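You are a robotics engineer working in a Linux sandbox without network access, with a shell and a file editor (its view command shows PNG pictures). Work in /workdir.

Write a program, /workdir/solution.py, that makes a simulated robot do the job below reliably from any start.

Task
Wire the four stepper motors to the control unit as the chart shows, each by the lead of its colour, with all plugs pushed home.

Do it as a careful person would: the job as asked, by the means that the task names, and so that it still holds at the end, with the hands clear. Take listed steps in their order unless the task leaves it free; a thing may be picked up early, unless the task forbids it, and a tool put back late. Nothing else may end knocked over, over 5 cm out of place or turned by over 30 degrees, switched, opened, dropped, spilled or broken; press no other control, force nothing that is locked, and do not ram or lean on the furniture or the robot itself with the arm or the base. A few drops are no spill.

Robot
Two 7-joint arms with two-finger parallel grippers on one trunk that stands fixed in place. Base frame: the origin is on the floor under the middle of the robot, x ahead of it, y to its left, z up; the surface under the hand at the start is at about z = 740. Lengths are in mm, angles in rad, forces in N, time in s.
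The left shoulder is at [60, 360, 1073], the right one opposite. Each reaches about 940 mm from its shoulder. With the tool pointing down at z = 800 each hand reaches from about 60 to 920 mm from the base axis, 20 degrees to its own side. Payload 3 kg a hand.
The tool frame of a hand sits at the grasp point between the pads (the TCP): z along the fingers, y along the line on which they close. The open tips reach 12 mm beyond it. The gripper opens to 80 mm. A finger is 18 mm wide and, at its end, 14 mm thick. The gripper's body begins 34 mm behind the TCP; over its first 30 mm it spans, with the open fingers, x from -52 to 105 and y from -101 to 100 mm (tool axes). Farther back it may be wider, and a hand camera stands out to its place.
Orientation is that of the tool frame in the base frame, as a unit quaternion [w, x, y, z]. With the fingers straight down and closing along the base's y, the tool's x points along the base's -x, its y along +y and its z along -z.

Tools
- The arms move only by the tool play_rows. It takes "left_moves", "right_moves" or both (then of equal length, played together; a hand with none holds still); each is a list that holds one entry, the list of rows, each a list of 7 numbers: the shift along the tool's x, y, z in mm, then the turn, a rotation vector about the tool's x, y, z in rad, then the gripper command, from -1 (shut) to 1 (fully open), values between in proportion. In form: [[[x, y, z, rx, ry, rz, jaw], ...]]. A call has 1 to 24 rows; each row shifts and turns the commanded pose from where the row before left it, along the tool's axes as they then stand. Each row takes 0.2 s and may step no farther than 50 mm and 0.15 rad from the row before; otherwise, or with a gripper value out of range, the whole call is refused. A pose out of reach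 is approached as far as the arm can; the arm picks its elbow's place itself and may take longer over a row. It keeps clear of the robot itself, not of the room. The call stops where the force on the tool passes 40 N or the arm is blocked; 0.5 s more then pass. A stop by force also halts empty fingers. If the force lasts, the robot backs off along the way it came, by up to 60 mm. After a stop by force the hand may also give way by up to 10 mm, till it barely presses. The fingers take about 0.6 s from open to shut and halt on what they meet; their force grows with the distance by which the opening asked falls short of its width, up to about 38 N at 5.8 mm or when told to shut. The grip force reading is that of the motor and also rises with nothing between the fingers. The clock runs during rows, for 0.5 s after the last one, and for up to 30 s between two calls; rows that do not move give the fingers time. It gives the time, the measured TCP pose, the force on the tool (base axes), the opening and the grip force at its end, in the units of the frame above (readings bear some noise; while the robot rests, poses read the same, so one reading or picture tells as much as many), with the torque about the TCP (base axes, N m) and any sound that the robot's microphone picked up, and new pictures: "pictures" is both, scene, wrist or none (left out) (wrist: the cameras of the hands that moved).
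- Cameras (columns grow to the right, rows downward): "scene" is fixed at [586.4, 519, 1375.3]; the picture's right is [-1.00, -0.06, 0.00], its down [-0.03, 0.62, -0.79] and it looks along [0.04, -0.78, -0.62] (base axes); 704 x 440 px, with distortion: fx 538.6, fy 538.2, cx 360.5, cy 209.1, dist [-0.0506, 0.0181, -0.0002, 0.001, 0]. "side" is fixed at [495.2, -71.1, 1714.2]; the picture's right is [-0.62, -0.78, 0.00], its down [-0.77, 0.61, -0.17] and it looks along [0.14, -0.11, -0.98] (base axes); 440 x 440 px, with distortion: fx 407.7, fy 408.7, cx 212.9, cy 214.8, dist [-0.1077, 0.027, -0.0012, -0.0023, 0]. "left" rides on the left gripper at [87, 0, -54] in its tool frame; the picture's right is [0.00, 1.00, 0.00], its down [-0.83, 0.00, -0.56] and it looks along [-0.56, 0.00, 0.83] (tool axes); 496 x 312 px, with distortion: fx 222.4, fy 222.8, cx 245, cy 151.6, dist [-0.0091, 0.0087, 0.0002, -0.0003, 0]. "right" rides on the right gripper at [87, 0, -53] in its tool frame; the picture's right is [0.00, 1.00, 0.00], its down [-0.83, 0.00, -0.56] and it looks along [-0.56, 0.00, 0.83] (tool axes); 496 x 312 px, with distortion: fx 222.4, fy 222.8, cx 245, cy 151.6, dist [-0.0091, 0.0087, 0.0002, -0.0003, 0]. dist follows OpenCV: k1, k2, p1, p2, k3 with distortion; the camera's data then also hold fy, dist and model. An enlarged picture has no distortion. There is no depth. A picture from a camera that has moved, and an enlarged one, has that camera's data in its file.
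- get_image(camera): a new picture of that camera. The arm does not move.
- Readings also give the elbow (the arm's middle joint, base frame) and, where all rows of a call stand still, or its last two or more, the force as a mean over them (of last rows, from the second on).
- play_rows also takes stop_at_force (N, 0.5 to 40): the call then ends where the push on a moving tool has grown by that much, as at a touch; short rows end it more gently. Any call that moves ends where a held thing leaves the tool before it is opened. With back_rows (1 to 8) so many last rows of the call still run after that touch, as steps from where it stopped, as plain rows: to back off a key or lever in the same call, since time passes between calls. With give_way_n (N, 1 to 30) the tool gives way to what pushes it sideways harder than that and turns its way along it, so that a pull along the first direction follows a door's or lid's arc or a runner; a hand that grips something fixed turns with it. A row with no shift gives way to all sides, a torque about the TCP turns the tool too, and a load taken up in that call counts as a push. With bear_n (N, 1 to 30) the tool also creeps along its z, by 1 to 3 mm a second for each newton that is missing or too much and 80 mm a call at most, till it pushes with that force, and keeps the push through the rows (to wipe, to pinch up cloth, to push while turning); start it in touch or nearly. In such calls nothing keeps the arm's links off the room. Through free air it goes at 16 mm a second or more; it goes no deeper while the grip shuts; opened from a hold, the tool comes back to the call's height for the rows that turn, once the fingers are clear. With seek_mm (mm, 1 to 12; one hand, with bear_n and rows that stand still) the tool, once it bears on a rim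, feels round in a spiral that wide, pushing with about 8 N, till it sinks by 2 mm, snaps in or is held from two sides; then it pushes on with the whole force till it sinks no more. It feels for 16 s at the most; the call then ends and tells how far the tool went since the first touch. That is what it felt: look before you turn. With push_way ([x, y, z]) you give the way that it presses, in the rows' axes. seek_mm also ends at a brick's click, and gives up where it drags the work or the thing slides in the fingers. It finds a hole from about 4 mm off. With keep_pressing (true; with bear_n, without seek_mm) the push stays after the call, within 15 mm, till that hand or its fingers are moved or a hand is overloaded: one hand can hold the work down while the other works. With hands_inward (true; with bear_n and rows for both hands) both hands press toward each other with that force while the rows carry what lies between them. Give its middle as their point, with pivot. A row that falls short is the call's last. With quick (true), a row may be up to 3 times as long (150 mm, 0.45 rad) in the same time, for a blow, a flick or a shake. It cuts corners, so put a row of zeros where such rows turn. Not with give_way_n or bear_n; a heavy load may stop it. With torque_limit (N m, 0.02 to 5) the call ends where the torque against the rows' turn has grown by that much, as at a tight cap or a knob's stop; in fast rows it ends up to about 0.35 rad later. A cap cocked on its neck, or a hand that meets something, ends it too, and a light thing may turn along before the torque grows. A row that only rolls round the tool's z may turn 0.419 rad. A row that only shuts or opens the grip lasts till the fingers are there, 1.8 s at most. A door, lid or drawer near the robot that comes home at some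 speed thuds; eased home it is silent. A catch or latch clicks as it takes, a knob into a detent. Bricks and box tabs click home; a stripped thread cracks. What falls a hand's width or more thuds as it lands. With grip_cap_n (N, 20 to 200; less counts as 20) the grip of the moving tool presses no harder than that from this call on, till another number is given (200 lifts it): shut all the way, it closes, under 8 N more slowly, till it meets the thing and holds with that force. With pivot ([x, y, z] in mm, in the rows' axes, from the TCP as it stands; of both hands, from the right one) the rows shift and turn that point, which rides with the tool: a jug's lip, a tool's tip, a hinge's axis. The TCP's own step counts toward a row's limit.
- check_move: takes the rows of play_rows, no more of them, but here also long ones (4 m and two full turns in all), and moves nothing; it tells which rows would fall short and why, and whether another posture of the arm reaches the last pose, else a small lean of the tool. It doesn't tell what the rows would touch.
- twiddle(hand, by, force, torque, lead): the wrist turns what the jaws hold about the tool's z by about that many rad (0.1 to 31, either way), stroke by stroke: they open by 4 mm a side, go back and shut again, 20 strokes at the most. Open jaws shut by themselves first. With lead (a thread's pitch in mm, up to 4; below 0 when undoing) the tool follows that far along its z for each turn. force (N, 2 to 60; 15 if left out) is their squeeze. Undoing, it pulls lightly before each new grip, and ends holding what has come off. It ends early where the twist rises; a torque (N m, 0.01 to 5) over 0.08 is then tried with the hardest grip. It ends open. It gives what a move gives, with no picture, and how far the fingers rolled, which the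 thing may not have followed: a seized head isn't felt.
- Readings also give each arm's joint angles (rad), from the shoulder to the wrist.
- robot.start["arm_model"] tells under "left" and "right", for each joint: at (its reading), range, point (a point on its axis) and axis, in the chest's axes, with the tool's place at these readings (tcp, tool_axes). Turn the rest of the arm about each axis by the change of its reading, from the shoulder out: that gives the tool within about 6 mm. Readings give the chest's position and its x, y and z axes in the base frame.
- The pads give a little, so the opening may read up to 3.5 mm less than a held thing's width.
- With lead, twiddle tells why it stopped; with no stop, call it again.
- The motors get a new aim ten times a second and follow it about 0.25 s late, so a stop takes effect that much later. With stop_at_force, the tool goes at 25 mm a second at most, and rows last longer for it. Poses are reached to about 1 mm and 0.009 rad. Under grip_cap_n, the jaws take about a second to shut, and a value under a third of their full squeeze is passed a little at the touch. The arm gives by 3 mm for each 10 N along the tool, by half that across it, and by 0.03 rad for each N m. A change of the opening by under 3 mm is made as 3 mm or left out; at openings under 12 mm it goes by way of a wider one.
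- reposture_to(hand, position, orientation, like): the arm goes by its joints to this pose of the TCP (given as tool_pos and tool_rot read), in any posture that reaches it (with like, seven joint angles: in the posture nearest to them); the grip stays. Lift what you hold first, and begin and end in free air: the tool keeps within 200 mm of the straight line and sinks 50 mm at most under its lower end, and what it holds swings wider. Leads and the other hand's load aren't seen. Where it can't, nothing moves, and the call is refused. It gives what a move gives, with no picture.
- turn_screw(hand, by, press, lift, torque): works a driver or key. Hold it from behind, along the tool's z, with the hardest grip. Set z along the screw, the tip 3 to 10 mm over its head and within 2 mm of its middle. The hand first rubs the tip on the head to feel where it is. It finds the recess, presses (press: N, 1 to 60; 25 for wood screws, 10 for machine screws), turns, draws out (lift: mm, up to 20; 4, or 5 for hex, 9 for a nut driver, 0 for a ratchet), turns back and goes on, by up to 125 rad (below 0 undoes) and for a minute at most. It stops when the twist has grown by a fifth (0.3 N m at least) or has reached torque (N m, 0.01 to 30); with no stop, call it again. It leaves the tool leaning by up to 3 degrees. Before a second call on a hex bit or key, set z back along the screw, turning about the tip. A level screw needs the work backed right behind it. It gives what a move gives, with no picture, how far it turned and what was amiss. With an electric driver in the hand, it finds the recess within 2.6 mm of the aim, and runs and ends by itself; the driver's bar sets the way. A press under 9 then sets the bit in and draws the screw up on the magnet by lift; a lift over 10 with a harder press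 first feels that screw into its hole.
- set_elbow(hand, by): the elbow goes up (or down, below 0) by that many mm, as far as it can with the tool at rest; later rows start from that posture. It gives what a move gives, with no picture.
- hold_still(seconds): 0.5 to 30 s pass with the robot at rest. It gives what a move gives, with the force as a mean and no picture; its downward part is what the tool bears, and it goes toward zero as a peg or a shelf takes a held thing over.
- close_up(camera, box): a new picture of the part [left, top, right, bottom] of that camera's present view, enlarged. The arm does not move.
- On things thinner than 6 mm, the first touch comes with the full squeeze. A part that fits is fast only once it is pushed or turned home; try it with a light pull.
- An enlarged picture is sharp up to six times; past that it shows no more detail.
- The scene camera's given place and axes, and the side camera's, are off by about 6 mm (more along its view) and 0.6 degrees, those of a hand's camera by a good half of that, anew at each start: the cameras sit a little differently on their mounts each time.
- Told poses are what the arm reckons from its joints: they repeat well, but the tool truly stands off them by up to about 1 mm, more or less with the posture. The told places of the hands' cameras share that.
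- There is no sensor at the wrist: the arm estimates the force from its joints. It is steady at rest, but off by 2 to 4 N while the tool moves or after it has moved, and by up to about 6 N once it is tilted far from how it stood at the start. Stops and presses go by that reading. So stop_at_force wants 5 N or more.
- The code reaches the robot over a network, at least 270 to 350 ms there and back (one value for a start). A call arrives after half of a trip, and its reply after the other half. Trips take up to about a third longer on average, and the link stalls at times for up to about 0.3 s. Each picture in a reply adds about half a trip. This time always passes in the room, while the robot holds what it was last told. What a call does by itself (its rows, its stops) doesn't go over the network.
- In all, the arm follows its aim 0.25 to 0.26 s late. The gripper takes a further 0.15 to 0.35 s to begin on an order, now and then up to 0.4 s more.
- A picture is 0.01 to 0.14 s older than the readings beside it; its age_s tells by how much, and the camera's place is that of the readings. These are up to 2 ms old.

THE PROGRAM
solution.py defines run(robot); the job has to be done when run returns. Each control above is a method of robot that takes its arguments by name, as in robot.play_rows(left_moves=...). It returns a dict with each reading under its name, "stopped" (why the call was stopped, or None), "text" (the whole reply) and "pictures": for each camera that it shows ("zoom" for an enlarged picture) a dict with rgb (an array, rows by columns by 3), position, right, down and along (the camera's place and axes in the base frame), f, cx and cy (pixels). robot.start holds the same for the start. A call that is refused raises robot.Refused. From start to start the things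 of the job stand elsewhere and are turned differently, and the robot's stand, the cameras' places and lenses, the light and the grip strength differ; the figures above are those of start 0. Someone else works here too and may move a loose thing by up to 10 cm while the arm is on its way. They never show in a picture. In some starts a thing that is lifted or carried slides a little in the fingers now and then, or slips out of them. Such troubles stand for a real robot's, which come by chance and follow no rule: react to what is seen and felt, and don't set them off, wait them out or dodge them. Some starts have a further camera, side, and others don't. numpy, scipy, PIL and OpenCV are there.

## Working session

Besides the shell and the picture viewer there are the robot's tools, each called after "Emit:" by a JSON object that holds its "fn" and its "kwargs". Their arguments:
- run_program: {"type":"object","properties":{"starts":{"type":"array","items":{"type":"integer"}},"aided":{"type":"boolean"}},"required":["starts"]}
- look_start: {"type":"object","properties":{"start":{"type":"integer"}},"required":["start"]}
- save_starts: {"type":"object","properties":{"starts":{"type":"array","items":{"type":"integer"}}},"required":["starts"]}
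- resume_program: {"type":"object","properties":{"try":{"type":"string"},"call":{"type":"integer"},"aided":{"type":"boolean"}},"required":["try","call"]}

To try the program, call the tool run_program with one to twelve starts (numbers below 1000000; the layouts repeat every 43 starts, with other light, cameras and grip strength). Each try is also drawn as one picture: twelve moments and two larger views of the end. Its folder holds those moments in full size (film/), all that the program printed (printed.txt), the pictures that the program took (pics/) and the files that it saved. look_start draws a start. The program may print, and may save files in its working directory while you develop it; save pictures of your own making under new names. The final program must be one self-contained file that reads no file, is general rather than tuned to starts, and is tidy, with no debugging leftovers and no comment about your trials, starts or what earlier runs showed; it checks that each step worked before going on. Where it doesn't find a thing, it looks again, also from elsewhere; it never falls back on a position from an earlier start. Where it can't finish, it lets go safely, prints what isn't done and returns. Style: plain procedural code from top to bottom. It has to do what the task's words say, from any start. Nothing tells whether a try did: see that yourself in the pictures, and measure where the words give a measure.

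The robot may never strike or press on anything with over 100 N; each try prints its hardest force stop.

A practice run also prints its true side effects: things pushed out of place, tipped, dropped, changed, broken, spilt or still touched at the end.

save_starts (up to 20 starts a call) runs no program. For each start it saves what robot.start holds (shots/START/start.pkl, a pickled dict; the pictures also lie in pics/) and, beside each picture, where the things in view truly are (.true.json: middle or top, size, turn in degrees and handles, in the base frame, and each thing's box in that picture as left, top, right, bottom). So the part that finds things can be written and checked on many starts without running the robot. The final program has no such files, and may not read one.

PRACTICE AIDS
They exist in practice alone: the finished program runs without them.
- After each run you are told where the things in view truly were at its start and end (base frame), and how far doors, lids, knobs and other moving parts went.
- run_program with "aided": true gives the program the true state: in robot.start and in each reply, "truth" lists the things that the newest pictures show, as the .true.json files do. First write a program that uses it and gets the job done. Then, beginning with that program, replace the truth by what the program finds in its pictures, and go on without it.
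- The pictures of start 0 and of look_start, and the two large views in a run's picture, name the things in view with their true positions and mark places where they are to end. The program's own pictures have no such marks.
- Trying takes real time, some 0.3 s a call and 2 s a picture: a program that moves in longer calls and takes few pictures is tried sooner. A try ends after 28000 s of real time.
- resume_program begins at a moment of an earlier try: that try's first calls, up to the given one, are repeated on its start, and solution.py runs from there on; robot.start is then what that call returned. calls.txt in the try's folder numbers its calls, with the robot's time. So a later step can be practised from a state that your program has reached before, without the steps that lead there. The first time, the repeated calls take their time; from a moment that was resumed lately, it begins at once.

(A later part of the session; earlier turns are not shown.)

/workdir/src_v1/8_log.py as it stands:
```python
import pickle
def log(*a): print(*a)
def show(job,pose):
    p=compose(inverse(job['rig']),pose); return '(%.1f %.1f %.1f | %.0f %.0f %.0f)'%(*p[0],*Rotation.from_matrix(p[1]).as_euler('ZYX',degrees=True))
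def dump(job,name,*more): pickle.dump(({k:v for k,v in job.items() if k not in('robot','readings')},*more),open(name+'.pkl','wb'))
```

```bash
cd /workdir && cat src/7_handling.py src/8_log.py dev_v2.py
```

```text
# ---------------------------------------------------------------- picking, dragging and plugging

PLUG_CORNERS = np.vstack([lattice((-26, 0), (-8, 8), (-6.5, 6.5)), [[NOSE_LENGTH, 0, 0]]])


def see_plug(job, hand, colour, plug):
    """A loose plug's exact pose from close by, or None where it isn't there any more."""
    view = look_closely(job, hand, to_base(plug, PLUG_CORNERS), 9)
    fits = [fit_plug([view], colour, (plug[0], plug[1] @ turn("x", roll)), (3, 3, 2, 20, 10, 10), (5, 3, 2, 1, .5), .5)
            for roll in (0, 90)]
    pose, body_share, _ = max(fits, key=lambda fit: 2 * fit[1] + fit[2])
    log('  see',['%.2f %.2f'%f[1:] for f in fits],show(job,pose))
    return upright(pose) if body_share > .5 else None


def see_held_plug(view, colour, held):
    """The pose of the held plug in tool axes, or None where no plug is seen between the fingers."""
    pose, body_share, nose_share = fit_plug([view], colour, compose(view["tool"], held), (4, 1, 3, 4, 8, 4),
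                                            (3, 2, 1, .6, .4), .5)
    held = compose(inverse(view["tool"]), pose)
    log('  held',held[0].round(1),Rotation.from_matrix(FINGERS_DOWN@held[1]).as_rotvec(degrees=True).round(1),round(body_share,2),round(nose_share,2))
    return held if body_share > .4 else None


def see_socket(job, hand, colour, held, socket):
    """The held plug's pose in tool axes and the socket's pose, both from one picture; None for what isn't seen."""
    guess = socket_pose(job, socket)
    points = np.vstack([to_base(compose(tool_pose(job, hand), held), PLUG_CORNERS), to_base(guess, lattice((0,), (-7, 7), (-5, 5)))])
    view = look_closely(job, hand, points, 3)
    pose, (share,) = fit_pose(guess, (1, 3, 3, .2, .2, .2),
                              lambda at, reach: rim_edges(view, at, reach, socket not in PORT_Y), (3.5, 2, 1, .5), .5)
    log('  socket',to_local(guess,pose[0]).round(1),round(share,2))
    return see_held_plug(view, colour, held), pose if share > .6 else None


def see_seated_plug(job, hand, colour, guess):
    """Where the plug in a socket is, seen from over it, or None."""
    view = look_closely(job, hand, to_base(guess, PLUG_CORNERS), 6)
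    pose, body_share, _ = fit_plug([view], colour, guess, (4, 1, .7, 3, 3, 3), (3, 2, 1, .5), .5)
    log('  seated',to_local(guess,pose[0]).round(1),show(job,pose),round(body_share,2))
    return pose if body_share > .5 else None


def come_down(job, hand, tool, width):
    """Lower the open fingers to a grasp, feeling the way at the end. Returns how far short they stay."""
    job["tried"].append(tool[0])
    aim_jaws(job, hand, width)
    move(job, {hand: [raised(tool, CLEAR_HEIGHT), (tool[0] + 20 * UP, tool[1])]}, speed=70., settle=2)
    if move(job, {hand: [(tool[0] + 5 * UP, tool[1])]}, speed=20., stop_at_force=8):
        move(job, {hand: [tool]}, speed=7., settle=1, stop_at_force=6)
    log('  down',(tool_pose(job,hand)[0]-tool[0]).round(1),force(job,hand),(job['readings']['stopped'] or '')[:60])
    return tool_pose(job, hand)[0][2] - tool[0][2]


def let_go(job, hand, width):
    """Open the fingers a little and take the hand straight up."""
    set_jaws(job, hand, width)
    move(job, {hand: [raised(tool_pose(job, hand), CLEAR_HEIGHT)]}, speed=60., settle=2)


def put_down(job, hand):
    """Lay whatever the hand holds on the table, away from the rig."""
    place, rotation = tool_pose(job, hand)
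    x, y, height = to_local(job["rig"], place)
    clear = to_base(job["rig"], [min(x, -110.), y, height])
    move(job, {hand: [(clear, rotation), (np.append(clear[:2], TABLE_Z + 36), rotation)]}, speed=50.)
    move(job, {hand: [(np.append(clear[:2], TABLE_Z + 19), rotation)]}, speed=12., stop_at_force=6)
    let_go(job, hand, 26)


def drag_clear(job, step):
    """Pinch a cable and draw its plug over the table."""
    hand, end, index, path = step["hand"], step["end"], step["index"], step["path"]
    aim_jaws(job, hand, 44)
    travel(job, hand, raised(path[0], CLEAR_HEIGHT), settle=2)
    piece = end["cable"][index - 2:index + 3]
    view = look_closely(job, hand, piece, 15)
    spots = project(view, piece[:, None] + lattice(*[np.arange(-4, 5)] * 2, (0,)))
    if sample(np.float32(colour_masks(view)[end["colour"]]), spots).max(axis=1).mean() < .7:
        log('  cable not seen')
        job["tried"].append(path[0][0])
        return
    come_down(job, hand, (path[0][0] - .5 * UP, path[0][1]), PINCH_OPENING)
    set_jaws(job, hand, 0)
    log('  pinch',opening(job,hand))
    if .6 < opening(job, hand) < 5.5:
        lift = DRAG_LIFT * UP
        move(job, {hand: [(place + lift, rotation) for place, rotation in path] + [(path[-1][0] + 4 * UP, path[-1][1])]}, speed=60.)
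        log('  dragged',opening(job,hand),force(job,hand),job['readings']['stopped'])
    let_go(job, hand, PINCH_OPENING)


def pick(job, scene, step):
    """Grip a loose plug and lift it. Returns its pose in tool axes, or None."""
    hand, end = step["hand"], step["end"]
    aim_jaws(job, hand, 44)
    travel(job, hand, raised(step["tool"], max(CLEAR_HEIGHT, step["tool"][0][2] - TABLE_Z + 45)), settle=2)
    plug = see_plug(job, hand, end["colour"], end["plug"])
    grip = {} if plug is None else best_grip(job, scene, end, plug, step["socket"], [hand])
    if "tool" not in grip:
        job["tried"].append(step["tool"][0])
        return None
    log('  grasp',round(grip['cost'],1),show(job,(grip['tool'][0],grip['tool'][1]@FINGERS_DOWN)))
    if come_down(job, hand, grip["tool"], grip["width"]) < 4:
        set_jaws(job, hand, 0)
    log('  shut',opening(job,hand),job['readings'][hand+'_grasp_force'])
    if not 14 < opening(job, hand) < 16.5:
        let_go(job, hand, grip["width"])
        return None
    tool = tool_pose(job, hand)
    held = held_pose(tool, plug)
    away = tool[0] - 16 * in_mouth(job, plug, step["socket"]) * job["rig"][1][:, 0], tool[1]
    move(job, {hand: [away, raised(away, CLEAR_HEIGHT)]}, speed=60., settle=1)
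    held = see_held_plug(look_closely(job, hand, to_base(compose(tool_pose(job, hand), held), PLUG_CORNERS), 4), end["colour"], held)
    if held is None:
        put_down(job, hand)
    return held


def push_along(job, hand, held, distance, **options):
    """Move the held plug slowly along its nose. Returns whether nothing stopped it."""
    count = int(abs(distance) / 1.5) + 1
    row = [*(held[1][:, 0] * distance / count).tolist(), 0., 0., 0., job["jaw"][hand]]
    return play(job, {hand: [row] * count + still_rows(job, hand, 1)}, **options)


def depth_in(job, hand, held, mouth):
    return to_local(mouth, compose(tool_pose(job, hand), held)[0])[0]


def push_home(job, hand, held, mouth):
    """Feed the nose into the mouth and push till the plug snaps in, then ease off. Returns whether it did."""
    move(job, {hand: [tool_for(mouth, held, [-13.5, 0, 0])]}, speed=25., settle=3)
    pre=to_local(mouth, compose(tool_pose(job, hand), held)[0]).round(1)
    free = push_along(job, hand, held, 6.5, stop_at_force=10)
    log('  enter',pre,free,round(depth_in(job, hand, held, mouth),1),force(job,hand))
    if not free and depth_in(job, hand, held, mouth) < -8.5:
        play(job, {hand: still_rows(job, hand, 2)}, bear_n=10, seek_mm=3, push_way=held[1][:, 0].tolist())
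        log('  seek',to_local(mouth, compose(tool_pose(job, hand), held)[0]).round(1),job['readings']['text'][-200:])
        if depth_in(job, hand, held, mouth) < -8.5:
            return False
    aim = depth_in(job, hand, held, mouth)
    for goal in (4., 7., 10.):
        free = push_along(job, hand, held, goal - aim)
        snapped, aim = "snap" in job["readings"]["text"], goal
        log('  push',goal,free,snapped,to_local(mouth, compose(tool_pose(job, hand), held)[0]).round(1),force(job,hand))
        if snapped or not free:
            break
    if free:
        push_along(job, hand, held, min(0., depth_in(job, hand, held, mouth) + .7 - aim))
    return snapped


def plug_in(job, scene, step):
    """Take a loose plug to its socket, push it home and let go."""
    hand, colour, socket = step["hand"], step["end"]["colour"], step["socket"]
    held = pick(job, scene, step)
    if held is None:
        return
    travel(job, hand, tool_for(socket_pose(job, socket), held, [-24, 0, -7]), speed=110., settle=3)
    for offset in ([-24, 0, -7], [-28, 0, -11], [-22, 0, -7]):
        if np.linalg.norm(tool_for(socket_pose(job, socket), held, offset)[0] - tool_pose(job, hand)[0]) > 3:
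            move(job, {hand: [tool_for(socket_pose(job, socket), held, offset)]}, speed=25., settle=3)
        held, mouth = see_socket(job, hand, colour, held, socket)
        if held is None:
            break
        if mouth is None:
            continue
        snapped = push_home(job, hand, held, mouth)
        if snapped or depth_in(job, hand, held, mouth) > -6:
            let_go(job, hand, 26)
            plug = see_seated_plug(job, hand, colour, mouth)
            if snapped if plug is None else to_local(mouth, plug[0])[0] > (-2.5 if snapped else -1.2):
                job["plugged"][socket] = {"colour": colour, "hand": hand, "from": tool_pose(job, hand), "plug": plug}
            return
        push_along(job, hand, held, -16 - depth_in(job, hand, held, mouth))
    put_down(job, hand)


import pickle,os
def log(*a):
    if os.path.exists('src'): print(*a)
    else: print(*a,file=open('log.txt','a'))
def show(job,pose):
    p=compose(inverse(job['rig']),pose); return '(%.0f %.0f %.0f|%.0f %.0f %.0f)'%(*p[0],*Rotation.from_matrix(p[1]).as_euler('ZYX',degrees=True))
def dump(job,name,sc): pickle.dump(({k:v for k,v in job.items() if k not in('robot','readings')},dict(sc,views=[{k:v for k,v in w.items() if k!='layers'} for w in sc['views']])),open(name+'.pkl','wb'))


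def run(robot):
    job=new_job(robot); job['socket_y']=dict(PORT_Y,**dict(zip('ZXEY',MOTOR_Y)))
    job['wiring']={'red':('X','M1'),'green':('Y','M2'),'blue':('Z','M3'),'yellow':('E','M4')}
    find_cameras_and_rig(job)
    for n in range(20):
        scene=survey(job); dump(job,'s%02d'%n,scene)
        log('==',n,'t',job['readings']['t'],*job['plugged'])
        if len(job['plugged'])==8: break
        step=choose_step(job,scene)
        if step is None: break
        log('DO','drag' if 'path' in step else 'plug',step['end']['colour'],step['socket'],step['hand'],round(step['cost'],1))
        o='left' if step['hand']=='right' else 'right'
        move(job,{o:[rest_pose(o)]},speed=220)
        if 'path' in step: drag_clear(job,step)
        else: plug_in(job,scene,step)
    print(n,*job['plugged'])
```

```bash
cd /workdir && cat src/3_fitting.py src/5_survey.py
```

```text
# ---------------------------------------------------------------- fitting shapes to edges

def outline(view, pose, shape, spacing):
    """Points of a convex shape that lie on its outline in a picture, their normals there, and the outline."""
    pixels = project(view, to_base(pose, shape))
    hull = cv2.convexHull(pixels.astype(np.float32), returnPoints=False)[:, 0]
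    points, normals = [np.zeros((0, 3))], [np.zeros((0, 2))]
    for a, b in zip(hull, np.roll(hull, -1)):
        side = pixels[b] - pixels[a]
        length = np.linalg.norm(side)
        count = min(int(length / spacing), 40)
        if count:
            normal = np.array([side[1], -side[0]]) / length
            points.append(shape[a] + np.outer((np.arange(count) + .5) / count, shape[b] - shape[a]))
            normals.append(np.tile(normal * np.sign(normal @ (pixels[a] - pixels.mean(axis=0))), (count, 1)))
    return np.vstack(points), np.vstack(normals), pixels[hull].astype(np.float32)


def depth_inside(polygon, pixels):
    return np.array([cv2.pointPolygonTest(polygon, (float(u), float(v)), True) for u, v in pixels])


def slopes(image, pixels, normals, reach):
    """How fast the image rises along each normal, in steps of a quarter pixel, and those steps."""
    steps = np.arange(-round(4 * reach), round(4 * reach) + 1) / 4
    line = pixels[:, None] + steps[:, None] * normals[:, None]
    tangents = (normals @ [[0, 1], [-1, 0]])[:, None]
    profile = np.mean([sample(image, line + k * tangents) for k in (-1.5, -.5, .5, 1.5)], axis=0)
    return 4 * ndimage.gaussian_filter1d(profile, 2.5, axis=1, order=1, mode="nearest"), steps


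def matches(view, points, pixels, normals, response, steps, least):
    """For each point, the pixel along its normal where the response peaks, and whether that is an edge."""
    peak = (response * (1 - .3 * (steps / steps[-1]) ** 2)).argmax(axis=1)
    found = (response[np.arange(len(peak)), peak] > least) & (peak > 0) & (peak < len(steps) - 1)
    return view, points, normals, pixels + steps[peak, None] * normals, found


def falling_edges(view, pose, points, normals, image, reach, least):
    pixels = project(view, to_base(pose, points))
    seen = in_picture(view, pixels, 2)
    rise, steps = slopes(image, pixels[seen], normals[seen], max(2., reach * pixels_per_mm(view, pose[0])))
    return matches(view, points[seen], pixels[seen], normals[seen], -rise, steps, least)


def plug_edges(view, pose, reach, colour):
    """Edge matches for a plug's coloured body and for its white nose."""
    image = balanced(view)
    spacing = max(2., .7 * pixels_per_mm(view, pose[0]))
    body, nose, tail = (outline(view, pose, shape, spacing) for shape in (BODY, NOSE, TAIL))
    eye = to_local(pose, view["position"])[0]
    covers = ([nose[2]] if eye > 0 else [tail[2]] if eye < -26 else []), [body[2]]
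    found = []
    for (points, normals, _), polygons, channel in zip((body, nose), covers, (image @ CHROMA[colour], image.min(axis=2))):
        free = np.ones(len(points), bool)
        for polygon in polygons:
            free &= depth_inside(polygon, project(view, to_base(pose, points))) < -.6 * spacing
        found.append(falling_edges(view, pose, points[free], normals[free], channel, reach, .035))
    return found


def unit_edges(view, pose, reach):
    points, normals, _ = outline(view, pose, UNIT, 3.)
    return [falling_edges(view, pose, points, normals, balanced(view) @ CHROMA["teal"], reach, .03)]


def rim_outline(view, pose):
    """Points on the middle line of a socket's rim, side by side, and their normals in the picture."""
    half = np.array([0, *RIM_SIZE]) / 2
    outward = np.repeat([[0, 1, 0], [0, -1, 0], [0, 0, 1], [0, 0, -1]], 12, axis=0)
    along = np.cross(outward, [1, 0, 0])
    points = (outward + along * np.tile(np.linspace(-.8, .8, 12), 4)[:, None]) * half
    pixels = project(view, to_base(pose, points))
    normals = (project(view, to_base(pose, points + along)) - pixels) @ [[0, 1], [-1, 0]]
    normals *= np.sign(np.sum(normals * (pixels - pixels.mean(axis=0)), axis=1, keepdims=True))
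    return points, pixels, normals / np.linalg.norm(normals, axis=1, keepdims=True)


def rim_edges(view, pose, reach, white_face):
    """Edge matches for a socket's grey rim, between the dark hole and the face around it."""
    points, pixels, normals = rim_outline(view, pose)
    scale = pixels_per_mm(view, pose[0])
    image = np.log(balanced(view)[..., 0] + .15)
    inner, steps = slopes(image, pixels - normals * scale * RIM_WIDTH / 2, normals, reach * scale)
    outer, _ = slopes(image, pixels + normals * scale * RIM_WIDTH / 2, normals, reach * scale)
    response = np.sqrt(np.maximum(inner, 0) * np.maximum(outer if white_face else -outer, 0))
    return [matches(view, points, pixels, normals, response, steps, .04)]


def shifted(pose, change):
    return compose(pose, (change[:3], Rotation.from_rotvec(change[3:]).as_matrix()))


def misfit(pose, edges):
    return np.concatenate([np.sum((project(view, to_base(pose, points)) - pixels) * normals, axis=1)
                           for view, points, normals, pixels, _ in edges])


def fit_pose(guess, spread, find_edges, reaches, noise=.4):
    """Move a shape from its guessed pose till it fits the edges that are found within shrinking reaches.

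    spread is how far the guess may be off, in mm and degrees, along and about the shape's axes. Returns
    the pose and, for each set of edges, the share of its points that fit.
    """
    stiffness = 1 / np.concatenate([spread[:3], np.radians(spread[3:])]) ** 2
    nudges = np.diag([1e-2] * 3 + [1e-3] * 3)
    change = np.zeros(6)
    for reach in reaches:
        edges = find_edges(shifted(guess, change), reach)
        found = np.concatenate([edge[4] for edge in edges])
        wide = max(noise, .3 * reach * pixels_per_mm(edges[0][0], guess[0]))
        for scale in np.geomspace(wide, max(noise, wide / 4), 4):
            errors = misfit(shifted(guess, change), edges)
            jacobian = np.column_stack([(misfit(shifted(guess, change + nudge), edges) - errors) / nudge.sum()
                                        for nudge in nudges])
            weights = found / (scale ** 2 + errors ** 2) / 4
            change -= np.linalg.solve(jacobian.T @ (jacobian * weights[:, None]) + np.diag(stiffness),
                                      jacobian.T @ (errors * weights) + stiffness * change)
    pose = shifted(guess, change)
    return pose, [np.sum(edge[4] & (abs(misfit(pose, [edge])) < 2.5 * noise)) / max(len(edge[4]), 1) for edge in edges]


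def camera_error(view, opening):
    """How far a hand's camera sits off its told place, in tool axes, from where it sees the pads' borders."""
    steps = np.linspace(0, 1, 10)[:, None]
    borders = [np.array(start) + steps * np.subtract(end, start) + [0, opening / 2, 0]
               for start, end in (((9, 9.4, 9), (9, 9.55, -3.7)), ((6.5, 8.3, -5.7), (-7, 8.3, -5.7)))]
    points = np.array([border * [1, side, 1] for border in borders for side in (-1, 1)])
    pixels = project(view, to_base(view["tool"], points))
    normals = (pixels[:, -1] - pixels[:, 0]) @ [[0, 1], [-1, 0]]
    normals *= np.sign(normals[:, :1]) * [[1], [-1], [1], [-1]] / np.linalg.norm(normals, axis=1, keepdims=True)
    points, normals = points.reshape(-1, 3), np.repeat(normals, len(steps), axis=0)
    darkness = -np.log(view["rgb"].mean(axis=2) + 15)
    errors = lattice(*[np.arange(-11, 11.1, .75)] * 3)
    pixels = project(view, to_base(view["tool"], points - errors[:, None]))
    contrast = np.minimum(sample(darkness, pixels + 1.5 * normals) - sample(darkness, pixels - 1.5 * normals), .7)
    guess = shifted(view["tool"], np.r_[-errors[contrast.mean(axis=1).argmax()], 0, 0, 0])
    pose, (share,) = fit_pose(guess, (3, 3, 3, .01, .01, .01),
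                              lambda at, reach: [falling_edges(view, at, points, -normals, darkness, reach, .03)], (1.5, 1))
    return -to_local(view["tool"], pose[0]) if share > .7 else None


def find_rig(views):
    """The rig's pose, from the outline of the teal control unit, or None."""
    inside = lattice((8, 54), np.linspace(-90, 90, 7), (67,)), lattice((0,), np.linspace(-88, 88, 5), (19,))
    around = np.vstack([lattice((72,), np.linspace(-90, 90, 5), (67,)), lattice((-8,), np.linspace(-90, 90, 5), (7,)),
                        lattice((15, 45), (-115, 115), (67,))])
    points = np.vstack([*inside, around])
    signs = np.r_[np.ones(len(points) - len(around)), -np.ones(len(around))]
    places = lattice(np.arange(620, 940, 6), np.arange(-350, 300, 6), (TABLE_Z,))
    masks = [cv2.GaussianBlur(colour_masks(view)["teal"].astype(np.float32), (0, 0), 2) for view in views]
    best = 0., None
    for yaw in range(-24, 25, 4):
        spots = places[:, None] + points @ turn("z", yaw).T
        scores = sum(sample(mask, project(view, spots)) for view, mask in zip(views, masks)) @ signs
        if scores.max() > best[0]:
            best = scores.max(), (places[scores.argmax()], turn("z", yaw))
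    return None if best[1] is None else refit_rig(views, best[1], (9, 6, 4, 3, 2))


def refit_rig(views, guess, reaches):
    pose, shares = fit_pose(guess, (10, 10, 1, .01, .01, 4), lambda at, reach: [
        edge for view in views for edge in unit_edges(view, at, reach)], reaches, noise=.8)
    return pose if max(shares) > .6 else None


# ---------------------------------------------------------------- surveying the leads

def survey_views(job, stops):
    """Pictures of the table in front of the rig. A stop gives both hands' place in rig axes and their tilt."""
    for hand in HANDS:
        withdraw(job, hand)
    views = []
    for x, y, height, tilt in stops:
        views += look_from(job, {hand: compose(job["rig"], (np.array([x, y + 165. * SIDE[hand], height]),
                                                            hand_rotation(0, tilt))) for hand in HANDS})
    return views


def visible(view, pixels):
    """Whether pixels lie in a hand camera's picture, off the open fingers."""
    return in_picture(view, pixels, 1) & ((pixels[..., 1] < 200) | (abs(pixels[..., 0] - view["cx"]) < 70))


def mean_over_views(views, layer, points):
    total, count = 0., 0.
    for view in views:
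        pixels = project(view, points)
        seen = visible(view, pixels)
        total, count = total + seen * sample(view["layers"][layer], pixels), count + seen
    return total / np.maximum(count, 2)


def read_table(job, views):
    """Find the table's front edge and any yellow line that is painted on it."""
    for view in views:
        saturation = cv2.cvtColor(cv2.GaussianBlur(balanced(view), (0, 0), 1), cv2.COLOR_RGB2HSV)[..., 1]
        view["layers"] = {"yellow": np.float32(colour_masks(view)["yellow"]), "floor": np.float32(saturation > .3)}
    xs, ys = np.arange(-265., -10), np.arange(-400., 400)
    points = to_base(job["rig"], lattice(xs, ys, (0,)))
    floor = np.percentile(mean_over_views(views, "floor", points).reshape(len(xs), -1)[:, 150:600], 15, axis=1) > .3
    floor &= xs < -100
    job["table_edge"] = xs[floor].max() if floor.any() else xs[0]
    yellow = mean_over_views(views, "yellow", points).reshape(len(xs), -1)[xs > job["table_edge"]]
    job["paint"] = ys[ndimage.binary_dilation(ndimage.binary_opening(np.median(yellow, axis=0) > .3, np.ones(9)), np.ones(9))]


def add_layers(job, view):
    """Give a view the maps that the search for plugs and cables reads."""
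    hue, saturation, value = cv2.split(cv2.cvtColor(cv2.GaussianBlur(balanced(view), (0, 0), .6), cv2.COLOR_RGB2HSV))
    masks = dict(colour_masks(view), dark=value < .55)
    if len(job["paint"]):
        line = lattice(np.arange(job["table_edge"], 150, .5), np.arange(job["paint"].min(), job["paint"].max(), .5), (0,))
        pixels = project(view, to_base(job["rig"], line)).round().astype(int)
        pixels = pixels[in_picture(view, pixels)]
        masks["yellow"][pixels[:, 1], pixels[:, 0]] = False
    view["layers"] = {name: blurred(mask, .8) for name, mask in masks.items()}
    for colour in LEADS:
        tint = np.exp(-(wrap(hue - HUES[colour]) / (22 if colour == "green" else 13)) ** 2)
        tint *= np.clip((saturation - .15) / .45, 0, 1) * (value > .25)
        view["layers"]["thin " + colour] = np.minimum(1.4 * cv2.morphologyEx(
            blurred(tint, 1.2), cv2.MORPH_TOPHAT, cv2.getStructuringElement(cv2.MORPH_ELLIPSE, (13, 13))), 1)
        view["layers"]["thick " + colour] = blurred(masks[colour], 3)


def blurred(image, sigma):
    return cv2.GaussianBlur(np.float32(image), (0, 0), sigma)


def lumps(job, views, colour):
    """Places in front of the rig where the views agree on something of this colour that is thicker than a cable."""
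    points = to_base(job["rig"], lattice(np.arange(job["table_edge"] + 8, 4, 4), np.arange(-440, 380, 4), np.arange(7, 60, 5)))
    thickness = mean_over_views(views, "thick " + colour, points)
    points = points[np.argsort(-thickness)[:np.sum(thickness > .55)]]
    middles = []
    while len(points):
        middles.append(points[0])
        points = points[np.linalg.norm((points - points[0]) * [1, 1, .6], axis=1) > 14]
    return middles


def body_middle(plug):
    return to_base(plug, [-13, 0, 0])


def upright(plug):
    """Of a plug's two poses that look the same, the one with its z up."""
    return plug if plug[1][2, 2] >= 0 else (plug[0], plug[1] @ turn("x", 180))


def socket_pose(job, socket):
    return compose(job["rig"], (np.array([1., job["socket_y"][socket], SOCKET_Z]), np.eye(3)))


def free_sockets(job, colour):
    return [socket for socket in job["wiring"][colour] if socket not in job["plugged"]]


def plug_likeness(views, colour, centres, rotations):
    """How well the views show a loose plug with its body's middle at each centre, turned in each way."""
    parts = ((colour, 1., lattice((-10, 0, 10), (-5, 5), (0,))), ("white", .6, lattice((19, 21), (-3, 3), (2,))),
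             ("dark", .25, lattice((-17, -20), (0,), (1,))), (colour, -.6, lattice((-8, 8), (-16, 16), (0,))))
    return sum(weight * mean_over_views(views, layer, centres[:, None, None] + points @ rotations.transpose(0, 2, 1)).mean(axis=-1)
               for layer, weight, points in parts)


def fit_plug(views, colour, guess, spread, reaches, noise):
    """A plug's pose, and the share of its body's and its nose's outline that fits."""
    pose, shares = fit_pose(guess, spread, lambda at, reach: [
        edge for view in views for edge in plug_edges(view, at, reach, colour)], reaches, noise)
    return pose, np.mean(shares[::2]), np.mean(shares[1::2])


def plug_near(views, colour, middle, yaws):
    """The plug that fits best near a place, and how sure that is, from 0 to about 3."""
    rotations = np.array([turn("z", yaw) @ turn("y", pitch) for yaw in yaws for pitch in (-25, 0, 25)])
    centres = middle + lattice(*[(-4, 0, 4)] * 3)
    centres[:, 2] = np.maximum(centres[:, 2], TABLE_Z + 6.5)
    likeness = plug_likeness(views, colour, centres, rotations) - .05 * abs(rotations[:, 2, 0])
    i, k = np.unravel_index(likeness.argmax(), likeness.shape)
    guess = centres[i] + 13 * rotations[k][:, 0], rotations[k]
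    near = [view for view in views if visible(view, project(view, to_base(guess, [[10, 0, 0], [-26, 0, 0]]))).all()]
    if likeness[i, k] < .9 or not near:
        return guess, likeness[i, k]
    pose, body_share, nose_share = fit_plug(near, colour, guess, (4, 4, 4, 12, 12, 12), (5, 4, 3, 2), .7)
    likeness = plug_likeness(views, colour, body_middle(pose)[None], pose[1][None])[0, 0]
    return upright(pose), likeness + body_share + nose_share / 2


def trace_cable(views, colour, plug):
    """Follow a cable from a plug's tail for its whole length. Returns its points and how well they show."""
    bends = np.radians(lattice((-26, -14, -6, 0, 6, 14, 26), (-14, -6, 0, 6, 14)))
    paths = to_base(plug, TAIL_END + lattice((0,), (-2, 0, 2), (-2, 0, 2)))[:, None]
    angles = np.tile([np.arctan2(-plug[1][1, 0], -plug[1][0, 0]), np.arcsin(-plug[1][2, 0])], (len(paths), 1))
    scores = np.zeros(len(paths))
    for _ in range(CABLE_STEPS):
        parents = np.repeat(np.arange(len(paths)), len(bends))
        yaw, climb = (angles[:, None] + bends).reshape(-1, 2).T
        ends = paths[parents, -1] + CABLE_STEP * np.column_stack([np.cos(yaw) * np.cos(climb),
                                                                  np.sin(yaw) * np.cos(climb), np.sin(climb)])
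        totals = (scores[parents] + mean_over_views(views, "thin " + colour, ends) - np.tile(bends ** 2 @ [1, 2], len(paths))
                  - .3 * climb ** 2 - .1 * np.maximum(TABLE_Z + 1 - ends[:, 2], 0))
        order = np.argsort(-totals)[:2000]
        _, first = np.unique(np.column_stack([ends / 1.5, 4 * yaw, 4 * climb])[order].round(), axis=0, return_index=True)
        keep = order[np.sort(first)[:120]]
        paths = np.concatenate([paths[parents[keep]], ends[keep, None]], axis=1)
        angles, scores = np.column_stack([yaw, climb])[keep], totals[keep]
    return np.maximum(paths[0], [-np.inf, -np.inf, TABLE_Z + 2]), scores[0] / CABLE_STEPS


def joined(first, second):
    """One cable from the first halves of its traces from either end."""
    return np.vstack([first[:CABLE_STEPS // 2 + 1], second[CABLE_STEPS // 2::-1]])


def read_lead(job, views, colour, middles):
    """A lead's cable and its loose ends, each with its plug's pose, the cable from there on, and the other plug."""
    seated = [socket_pose(job, socket) for socket in job["wiring"][colour] if socket in job["plugged"]]
    taken = [body_middle(socket_pose(job, socket)) for socket in job["plugged"]]
    if len(seated) == 2:
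        return joined(*(trace_cable(views, colour, plug)[0] for plug in seated)), []
    found = []
    for middle in middles:
        if nearest(middle, taken + [body_middle(plug) for plug, _ in found]) > 14:
            plug, sure = plug_near(views, colour, middle, range(0, 360, 12))
            if sure > 2 and nearest(body_middle(plug), taken) > 15:
                found.append((plug, sure))
    if not seated and not found:
        return np.zeros((0, 3)), []
    first = seated[0] if seated else max(found, key=lambda pair: pair[1])[0]
    cable, shows = trace_cable(views, colour, first)
    way = (cable[-2] - cable[-5]) / np.linalg.norm(cable[-2] - cable[-5])
    middle = cable[-1] + 22 * way
    found.append(plug_near(views, colour, middle, heading(way) + np.arange(-36, 37, 12)))
    second, sure = max((pair for pair in found if nearest(body_middle(pair[0]), body_middle(first)) > 12),
                       key=lambda pair: pair[1] + (nearest(body_middle(pair[0]), middle) < 25), default=(found[-1][0], 0))
    if sure > 1.7:
        cable = joined(cable, trace_cable(views, colour, second)[0])
    ends = [] if seated else [{"colour": colour, "plug": first, "other": second, "cable": cable, "seen": True}]
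    if sure > 1.7 or shows > .45:
        ends.append({"colour": colour, "plug": second, "other": first, "cable": cable[::-1], "seen": sure > 1.7})
    return cable, ends


def unbroken(views, colour, piece):
    """How well a cable's colour shows along a short piece at its worst: little where another cable lies on it."""
    shares = []
    for view in views:
        pixels = project(view, piece)
        if visible(view, pixels).all():
            normal = (pixels[-1] - pixels[0]) @ [[0, 1], [-1, 0]]
            band = pixels + np.linspace(-2.5, 2.5, 11)[:, None, None] * normal / np.linalg.norm(normal)
            profile = sample(balanced(view) @ CHROMA[colour], band).max(axis=0)
            shares.append(profile.min() / max(np.median(profile), .05))
    return np.mean(shares) if shares else 1.


def covered_leads(views, cables):
    """Of these cables by colour, the ones that another of them lies on."""
    covered = set()
    for pair in itertools.combinations(cables, 2):
        lines = [resampled(cables[colour], 4 * CABLE_STEPS) for colour in pair]
        gaps = np.linalg.norm(lines[0][:, None, :2] - lines[1][:, :2], axis=2)
        crossings, count = ndimage.label(gaps < 2.5, np.ones((3, 3)))
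        for indices in ndimage.minimum_position(gaps, crossings, range(1, count + 1)):
            share, colour = min((unbroken(views, colour, line[max(index - 10, 0):index + 11]), colour)
                                for colour, line, index in zip(pair, lines, indices))
            if share < .6:
                covered.add(colour)
    return covered


def read_scene(job, views):
    """The leads' cables by colour, their loose ends, the leads that lie under others, and other things about."""
    if "paint" not in job:
        job["rig"] = refit_rig(views, job["rig"], (4, 3, 2)) or job["rig"]
        read_table(job, views)
    for view in views:
        add_layers(job, view)
    scene = {"views": views, "cables": {}, "ends": [], "things": []}
    for colour in LEADS:
        middles = lumps(job, views, colour)
        cable, ends = read_lead(job, views, colour, middles)
        scene["ends"] += ends
        if len(cable):
            scene["cables"][colour] = cable
            scene["things"] += [middle for middle in middles if middle[2] < TABLE_Z + 20
                                and nearest(middle, cable) > 14 and nearest(middle, cable[[0, -1]]) > 50]
    scene["covered"] = covered_leads(views, {colour: cable for colour, cable in scene["cables"].items()
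                                             if len(free_sockets(job, colour)) == 2})
    return scene


def survey(job):
    """Find the leads. While a loose plug is missing, look again from other places."""
    scenes = []
    for stops in SURVEY_STOPS:
        scenes.append(read_scene(job, survey_views(job, stops)))
        if plugs_seen(scenes[-1]) + len(job["plugged"]) == 2 * len(LEADS):
            break
    return max(scenes, key=plugs_seen)


def plugs_seen(scene):
    return sum(end["seen"] for end in scene["ends"])
```

```bash
cd /workdir && cat src/6a_grasp.py src/6b_drag.py src/6c_plan.py
```

```text
# ---------------------------------------------------------------- choosing a grasp

HAND_BODY = np.vstack([lattice((-19, 0, 19), np.linspace(-97, 97, 21), (-35,)), lattice((-21, 21), (-101, 101), (-44,)),
                       lattice((-30, 30), np.linspace(-95, 95, 11), (-90,)),
                       lattice((-52, -40, -29), (-17, 0, 17), (-46,)),
                       lattice((96,), (-13, 13), (-50,)), lattice((77, 109), (-13, 13), (-64,))])
PLUG_POINTS = np.vstack([lattice(np.linspace(-26, 0, 5), (-8, 0, 8), (6.5,)), lattice((9,), (-5, 5), (4,)), [[-33, 0, 3]]])
FINGER_POINTS = np.vstack([lattice((-8.5, 8.5), (0, 14), (12,)), lattice((-9.5, 9.5), (0, 14.5), (10, -6)),
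                           lattice((-10.5, 10.5), (26,), (-25,))])


def finger_points(width):
    half = FINGER_POINTS + [0, width / 2, 0]
    return np.vstack([half, half * [1, -1, 1]])


def rig_boxes(job):
    """What the hand must stay clear of, as the lower and upper corners of boxes in rig axes."""
    boxes = [((-1, -250, -50), (70, 250, 11)), ((0, -97, -50), UNIT_BOX[1])]
    for y in MOTOR_Y:
        boxes += [((0, y - 13, -50), (16, y + 13, 53)), ((14, y - 22, -50), (58, y + 22, 68)),
                  ((26, y - 9, -50), (46, y + 9, 96))]
    for socket in job["plugged"]:
        boxes.append(((-34, job["socket_y"][socket] - 8, -50), (0, job["socket_y"][socket] + 8, SOCKET_Z + 6.5)))
    return np.array(boxes, float)


def rig_clearance(job, tool, width):
    points = to_local(job["rig"], to_base(tool, np.vstack([HAND_BODY, finger_points(width)])))[:, None]
    boxes = rig_boxes(job)
    return np.maximum(boxes[:, 0] - points, points - boxes[:, 1]).max(axis=2).min()


def reach_margin(hand, tool):
    """How far the arm is from being stretched out, in mm; below zero also where the wrist can't turn so far."""
    offset = wrist_offset(hand, tool)
    along = offset @ tool[1][:, 2]
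    twist = wrap(SIDE[hand] * (heading(tool[1][:, 1]) - 90 - heading(offset)) + 45)
    return min(719 - np.hypot(np.sqrt(offset @ offset - along ** 2) - 88, along), 2 * (140 - abs(twist)))


def obstacles(scene, end, own):
    """Points along the cables, but for those near the given piece of this end's own, and points on solid things."""
    cables = [np.zeros((0, 3))]
    for colour, cable in scene["cables"].items():
        points = resampled(cable, 2 * CABLE_STEPS)
        cables.append(points[(distances(points, cable) < 10) & ((distances(points, own) > 7) | (colour != end["colour"]))])
    solids = [to_base(other["plug"], PLUG_POINTS) for other in scene["ends"] if other is not end]
    solids += [thing + lattice((-7, 7), (-7, 7), (0,)) for thing in scene["things"]]
    return np.vstack(cables), np.vstack([np.zeros((0, 3)), *solids])


def finger_room(points, tool, width):
    """How far points lie outside of the space that the open fingers sweep, or enclose, on their way down."""
    across = tool[1][:, 1] * [1, 1, 0] / np.linalg.norm(tool[1][:2, 1])
    ahead = np.array([across[1], -across[0], 0])
    x, y, z = ((points - to_base(tool, [0, 0, 12])) @ np.column_stack([ahead, across, UP])).T
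    lean = np.maximum(z, 0) * np.tan(np.arcsin(ahead @ tool[1][:, 2]))
    outside = [abs(x + lean / 2) - 9.5 - abs(lean) / 2, abs(y) - width / 2 - 14.5 - np.clip(.6 * (z - 18), 0, 12), -z]
    return np.max(outside, axis=0).min(initial=50.)


def crowding(job, cables, solids, tool, width):
    """The cost of what lies in the way of a grasp, and of having tried it before."""
    clearance = rig_clearance(job, tool, width)
    if clearance < 2:
        return np.inf
    return (max(0., 5 - clearance) / 2 + 1.2 * max(0., 5 - finger_room(cables, tool, width))
            + 4 * max(0., 2 - finger_room(solids, tool, width)) + 8 * np.sum(distances(job["tried"], tool[0]) < 8))


def above_table(tool, width, gap):
    """The tool drawn back along its fingers till they are a gap over the table, and by how much it rose."""
    rise = max(0., TABLE_Z + gap - to_base(tool, finger_points(width))[:, 2].min())
    return (tool[0] + rise * tool[1][:, 2] / tool[1][2, 2], tool[1]), rise


def held_pose(tool, plug):
    """Where a plug will be, in tool axes, once the pads have shut on it."""
    return to_local(tool, plug[0]) * [1, 0, 1], FINGERS_DOWN @ turn("y", np.degrees(np.arcsin(plug[1][:, 0] @ tool[1][:, 2])))


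def tool_for(target, held, offset):
    """The tool's pose that puts the held plug at an offset from a target pose."""
    return compose((to_base(target, offset), target[1]), inverse(held))


def best_grip(job, scene, end, plug, socket, hands):
    """The cheapest grip on a plug's body, nose away from the camera, by a hand that reaches the socket with it."""
    cables, solids = obstacles(scene, end, end["cable"][:6])
    yaw, pitch, lean = Rotation.from_matrix(plug[1]).as_euler("ZYX", degrees=True)
    best = {"cost": np.inf}
    for tilt, roll, skew in itertools.product((11, 5, 0, 17, 24), (0, -4, 4, -8, 8, -12, 12), (0, -12, 12, -22, 22)):
        cost = abs(tilt - 11) / 6 + abs(roll) / 6 + abs(skew) / 8 + abs(lean - roll) / 8
        if abs(lean - roll) > 24 or cost > best["cost"]:
            continue
        width = 22 + .42 * abs(skew) + .15 * abs(lean - roll)
        rotation = hand_rotation(yaw + skew, tilt + np.clip(-pitch, -20, 6), roll)
        tool, rise = above_table((to_base(plug, [-13.8, 0, 0]) - 7.5 * rotation[:, 2], rotation), width, .6)
        if rise + abs(roll) / 7 > 7.3:
            continue
        cost += rise / 2 + crowding(job, cables, solids, tool, width)
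        seated = tool_for(socket_pose(job, socket), held_pose(tool, plug), [0, 0, 0])
        if cost >= best["cost"] or rig_clearance(job, seated, 26) < 1.5:
            continue
        for hand in hands:
            margin = min(reach_margin(hand, tool), reach_margin(hand, seated))
            total = cost + max(0., 40 - margin) / 15
            if margin > 4 and total < best["cost"]:
                best = {"cost": total, "hand": hand, "tool": tool, "width": width}
    return best


# ---------------------------------------------------------------- foreseeing how a lead moves

LINKS = 27
PLUG_FRICTION, CABLE_FRICTION = 1.1e-3, 8e-5
MOMENTS = np.linspace(0, 1, 11)[1:]
DRAG_LIFT = 10.


def flat(job, points):
    """Points seen from above, as complex numbers in rig axes."""
    return to_local(job["rig"], points) @ [1, 1j, 0]


def lifted(job, places, heights):
    return to_base(job["rig"], np.stack(np.broadcast_arrays(places.real, places.imag, heights), -1))


def lying_plug(job, front, back):
    """The pose of a plug that lies on the table with the two ends of its body at these places."""
    return lifted(job, front, 6.5), job["rig"][1] @ turn("z", np.angle(front - back, deg=True))


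def chain_of(end):
    """The joints of a chain that stands for a lead, from this end on. Its first and last link are the plugs."""
    line = np.vstack([to_base(end["plug"], [-26, 0, 0]), end["cable"], to_base(end["other"], [-26, 0, 0])])
    return np.vstack([end["plug"][0], resampled(line, LINKS - 1), end["other"][0]])


def slide(job, end, link, middles, directions):
    """How a lead slides over the table while one link is led along several tracks, and after it is let go.

    The chain is springy, rests in the shape of a U, rubs on the table and stops at the rig. The link's
    middles and directions come by moment and track; the joints are returned by moment and track as well.
    """
    chain = chain_of(end)
    joints = np.tile(flat(job, chain), (middles.shape[1], 1))
    lengths, angles = abs(np.diff(joints[0])), np.unwrap(np.angle(np.diff(joints[0])))
    state = np.tile(np.r_[joints[0, 0].real, joints[0, 0].imag, angles], (len(joints), 1))
    bending = np.column_stack([np.zeros((LINKS - 1, 2)), np.diff(np.eye(LINKS), axis=0)])
    rest = np.exp(-((np.arange(LINKS - 1) - (LINKS - 2) / 2) / 2.9) ** 4)
    rest *= np.pi / rest.sum() * np.sign(angles[LINKS // 2 + 3] - angles[LINKS // 2 - 3])
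    stiffness = bending.T @ bending + np.diag([0, 0] + [.05] * LINKS)
    low, behind = chain[:, 2] < TABLE_Z + 12, np.tri(LINKS + 1, LINKS, -1)
    friction = CABLE_FRICTION * low
    friction[[0, 1, -2, -1]] = PLUG_FRICTION
    if len(free_sockets(job, end["colour"])) == 1:
        friction[-2:] = 1.
    course, moved = [joints], .3
    for moment in range(len(middles) + 4):
        led = (abs(np.arange(LINKS + 1) - link - .5) < 1) & (moment < len(middles))
        rubbing = friction * ((abs(np.arange(LINKS + 1) - link - .5) > 5) | ~led.any()) + 1e-7
        goals = joints.copy()
        if led.any():
            goals[:, led] = middles[moment, :, None] + np.outer(directions[moment], [-.5, .5]) * lengths[link]
        for _ in range(6):
            weights = np.where(led, .05, rubbing / (moved + .01)) * np.ones(joints.shape)
            wall = .01 * ((joints.real > -2) & (abs(joints.imag) < 250) & low)
            pull = weights * (goals - joints) - wall * (joints.real + 2)
            turning = behind * (1j * lengths * np.exp(1j * state[:, 2:]))[:, None]
            motion = np.concatenate([np.broadcast_to([1, 1j], (*joints.shape, 2)), turning], axis=2)
            motion = np.concatenate([motion.real, motion.imag], axis=1)
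            forces = np.hstack([pull.real, pull.imag])[:, None] @ motion - ((state @ bending.T - rest) @ bending)[:, None]
            resistance = (motion.transpose(0, 2, 1) * np.hstack([weights + wall, weights])[:, None]) @ motion
            state = state + np.linalg.solve(resistance + stiffness, forces.transpose(0, 2, 1))[..., 0]
            joints = state[:, :2] @ [[1], [1j]] + (lengths * np.exp(1j * state[:, 2:])) @ behind.T
            moved = abs(joints - course[-1])
        course.append(joints)
    return np.array(course)


def cable_pinches(job, scene, end):
    """Ways to pinch a lead's cable, the cheapest first, each with its cost, link, hand, tool pose and opening."""
    chain, pinches = chain_of(end), []
    for link in range(2, LINKS - 7):
        place, way = (chain[link] + chain[link + 1]) / 2, chain[link + 1] - chain[link]
        if to_local(job["rig"], place)[0] < job["table_edge"] + 5 or nearest(place, end["cable"]) > 5:
            continue
        cables, solids = obstacles(scene, end, resampled(chain[link - 1:link + 3], 9)[1:-1])
        solids = np.vstack([solids, to_base(end["plug"], PLUG_POINTS[:-1])])
        for about in (0, 180):
            best = {"cost": 22.}
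            for tilt, skew in itertools.product((0, 11), (0, -15, 15, -30, 30, -45, 45)):
                rotation, width = hand_rotation(heading(way) + about + skew, tilt), 16 + (skew / 12) ** 2
                tool, _ = above_table((place - 6 * rotation[:, 2], rotation), width, 0.)
                hand = max(HANDS, key=lambda hand: reach_margin(hand, tool))
                cost = (tilt / 11 + abs(skew) / 10 + max(0., 60 - reach_margin(hand, tool)) / 10 + link / 5
                        + max(0., place[2] - TABLE_Z - 12) / 5 + crowding(job, cables, solids, tool, width))
                if cost < best["cost"] and reach_margin(hand, tool) > 10:
                    best = {"cost": cost, "link": link, "hand": hand, "tool": tool, "width": width,
                            "direction": np.radians(heading(way) + skew - heading(job["rig"][1][:, 0]))}
            pinches += [best] if "tool" in best else []
    return sorted(pinches, key=lambda pinch: pinch["cost"])


def lying_cost(job, others, plug, socket):
    """How awkward a plug would be to take to its socket from this pose, with a margin for a poor forecast."""
    x, y, _ = to_local(job["rig"], body_middle(plug))
    yaw = heading(plug[1][:, 0])
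    tool = np.append(body_middle(plug)[:2], TABLE_Z + 13), hand_rotation(yaw, 11)
    seated = tool_for(socket_pose(job, socket), (np.array([-14., 0., 12.]), FINGERS_DOWN @ turn("y", 24)), [0, 0, 0])
    margin = max(min(reach_margin(hand, tool), reach_margin(hand, seated) + 20) for hand in HANDS)
    return (max(0., x + 55 + min(60., abs(yaw - heading(job["rig"][1][:, 0])))) / 3
            + max(0., job["table_edge"] + 50 - x) + max(0., abs(y) - 250) + max(0., 25 - margin)
            + max(0., 14 - finger_room(others, tool, 22)) / 1.5 + abs(y - job["socket_y"][socket]) / 60)


def brushing(course, places, reach):
    """For each track, how much closer than a reach, and than before, the lead comes to these places."""
    gaps = np.minimum(abs(course[..., None] - places).min(axis=2), reach)
    return (gaps[0] - gaps.min(axis=0)).max(axis=1, initial=0.)


def side_effects(job, scene, end, course):
    """For each track, the cost of what the lead sweeps along, and of how far it gets over the table's edge."""
    plugs = [body_middle(other["plug"]) for other in scene["ends"] if other["colour"] != end["colour"]]
    overhang = np.maximum(job["table_edge"] + np.r_[40, 40, np.full(LINKS - 3, 8), 40, 40] - course.real, 0).max(axis=2)
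    return (2.5 * brushing(course, flat(job, np.reshape(scene["things"], (-1, 3))), 22)
            + .4 * brushing(course, flat(job, np.reshape(plugs, (-1, 3))), 16) + .8 * (overhang.max(axis=0) - overhang[0]))


def best_drag(job, scene, end, socket, limit):
    """The cheapest way, under a limit, to draw a plug by its cable to where it is easy to grip."""
    joints = flat(job, chain_of(end))
    anchored = len(free_sockets(job, end["colour"])) == 1
    others = np.vstack(obstacles(dict(scene, ends=[other for other in scene["ends"] if other["colour"] != end["colour"]]),
                                 end, end["cable"]))
    ways, lengths, swings = lattice(np.radians(np.arange(0, 360, 30)), (25, 50, 85, 130), np.radians([-35, 0, 35])).T
    best, links = {"cost": limit}, []
    for pinch in cable_pinches(job, scene, end):
        link, hand, tool = pinch["link"], pinch["hand"], pinch["tool"]
        if pinch["cost"] > best["cost"] or len(links) == 8 or link in links:
            continue
        links.append(link)
        shifts, start = lengths * np.exp(1j * ways), joints[link:link + 2].mean()
        slack = max(.8 * abs(np.diff(joints[link:-1])).sum(), abs(start - joints[-2])) if anchored else np.inf
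        possible = np.flatnonzero((abs(start + shifts - joints[-2]) < slack) & ((start + shifts).real < -20))
        course = slide(job, end, link, start + np.outer(MOMENTS, shifts[possible]),
                       np.exp(1j * (pinch["direction"] + np.outer(MOMENTS, swings[possible]))))
        costs = pinch["cost"] + lengths[possible] / 25 + 2 * abs(swings[possible]) + side_effects(job, scene, end, course)
        for cost, shape, k in zip(costs, course[-1], possible):
            if cost < best["cost"]:
                own = np.vstack([lifted(job, shape[5:], 10.), lifted(job, (shape[5:] + shape[4:-1]) / 2, 10.)])
                cost += lying_cost(job, np.vstack([others, own]), lying_plug(job, *shape[:2]), socket)
            if cost < best["cost"]:
                path = [(tool[0] + share * (lifted(job, shifts[k], 0.) - job["rig"][0]) + DRAG_LIFT * UP,
                         turn("z", share * np.degrees(swings[k])) @ tool[1]) for share in np.linspace(0, 1, 6)]
                hits = [finger_room(others, pose, 4) < 0 for pose in path[1:]]
                cost += (1 - np.argmax(hits) / len(hits)) * lengths[k] / 5 * any(hits)
                if cost < best["cost"] and all(reach_margin(hand, pose) > 10 and rig_clearance(job, pose, 4) > 2 for pose in path):
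                    best = dict(pinch, cost=cost, path=path, log=(link, int(np.degrees(ways[k])), int(lengths[k]), int(np.degrees(swings[k])), show(job, lying_plug(job, *shape[:2]))), shape=shape)
    return best


# ---------------------------------------------------------------- choosing the next step

def in_mouth(job, plug, socket):
    return np.all(abs(to_local(socket_pose(job, socket), plug[0]) + [5, 0, 0]) < [9, 7, 11])


def is_long(job, colour):
    return np.ptp([job["socket_y"][socket] for socket in job["wiring"][colour]]) > 160


def socket_for(job, end):
    """The socket that a loose end belongs in: the one that it sticks in, or else the one that leaves no loop."""
    sockets = sorted(free_sockets(job, end["colour"]), key=job["socket_y"].get)
    for socket in sockets:
        if in_mouth(job, end["plug"], socket):
            return socket
    left = (end["plug"][0] - end["other"][0]) @ np.cross(UP, end["plug"][1][:, 0] + end["other"][1][:, 0]) > 0
    return sockets[-1] if left else sockets[0]


def delay_for(job, scene, end, socket):
    """How much sooner other steps should come.

    A long lead spans the table once it is in, and a short one roofs over what lies between its sockets. So
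    the short leads go into their motors first, then the long leads are wired, and then the short ones. A
    lead that lies under another one waits for that.
    """
    colour = end["colour"]
    if in_mouth(job, end["plug"], socket):
        return -20.
    if len(free_sockets(job, colour)) == 1:
        return 0. if is_long(job, colour) else 90.
    if is_long(job, colour):
        return (16. if socket in PORT_Y else 12.) + 18 * (colour in scene["covered"])
    return (35. if socket in PORT_Y else 10.) + 18 * (colour in scene["covered"])


def hindrance(job, scene, end, socket):
    """The cost of the plugs that should go first and that this lead will roof over once the end is in."""
    colour = end["colour"]
    places = flat(job, np.reshape([body_middle(other["plug"]) for other in scene["ends"] if other["colour"] != colour and (
        is_long(job, other["colour"]) or len(free_sockets(job, other["colour"])) == 2)], (-1, 3)))
    if len(free_sockets(job, colour)) == 2:
        return 12. * np.any((places.real > -130) & (abs(places.imag - job["socket_y"][socket]) < 26))
    ys = [job["socket_y"][name] for name in job["wiring"][colour]]
    inside = places.real > -190 + 120 * ((places.imag - np.mean(ys)) / (np.ptp(ys) / 2 + 25)) ** 2
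    return 18. * np.sum(inside & (abs(places.imag - np.mean(ys)) < np.ptp(ys) / 2 + 25))


def choose_step(job, scene):
    """The best next step: to plug an end in, or to drag one clear first. None if there is no way on."""
    best = {"cost": np.inf}
    for end in sorted(scene["ends"], key=lambda end: delay_for(job, scene, end, socket_for(job, end))):
        socket = socket_for(job, end)
        delay = delay_for(job, scene, end, socket)
        if delay >= best["cost"]:
            break
        step = best_grip(job, scene, end, end["plug"], socket, HANDS) if end["seen"] else {"cost": np.inf}
        effort = step["cost"] + max(0., step["cost"] - 12)
        cost = delay + effort + hindrance(job, scene, end, socket)
        log('   grip',end['colour'],socket,show(job,end['plug']),delay,round(step['cost'],1),round(cost,1))
        delay += 10 * (len(free_sockets(job, end["colour"])) == 2)
        if effort > 9 and delay < best["cost"] and not in_mouth(job, end["plug"], socket):
            drag = best_drag(job, scene, end, socket, min(effort - 5, 150.))
            log('   drag',end['colour'],socket,round(drag['cost'],1),drag.get('log'))
            if "path" in drag:
                step, cost = drag, min(cost, delay + drag["cost"] / 2)
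        if cost < best["cost"]:
            best = dict(step, cost=cost, end=end, socket=socket)
    return best if "end" in best else None
```

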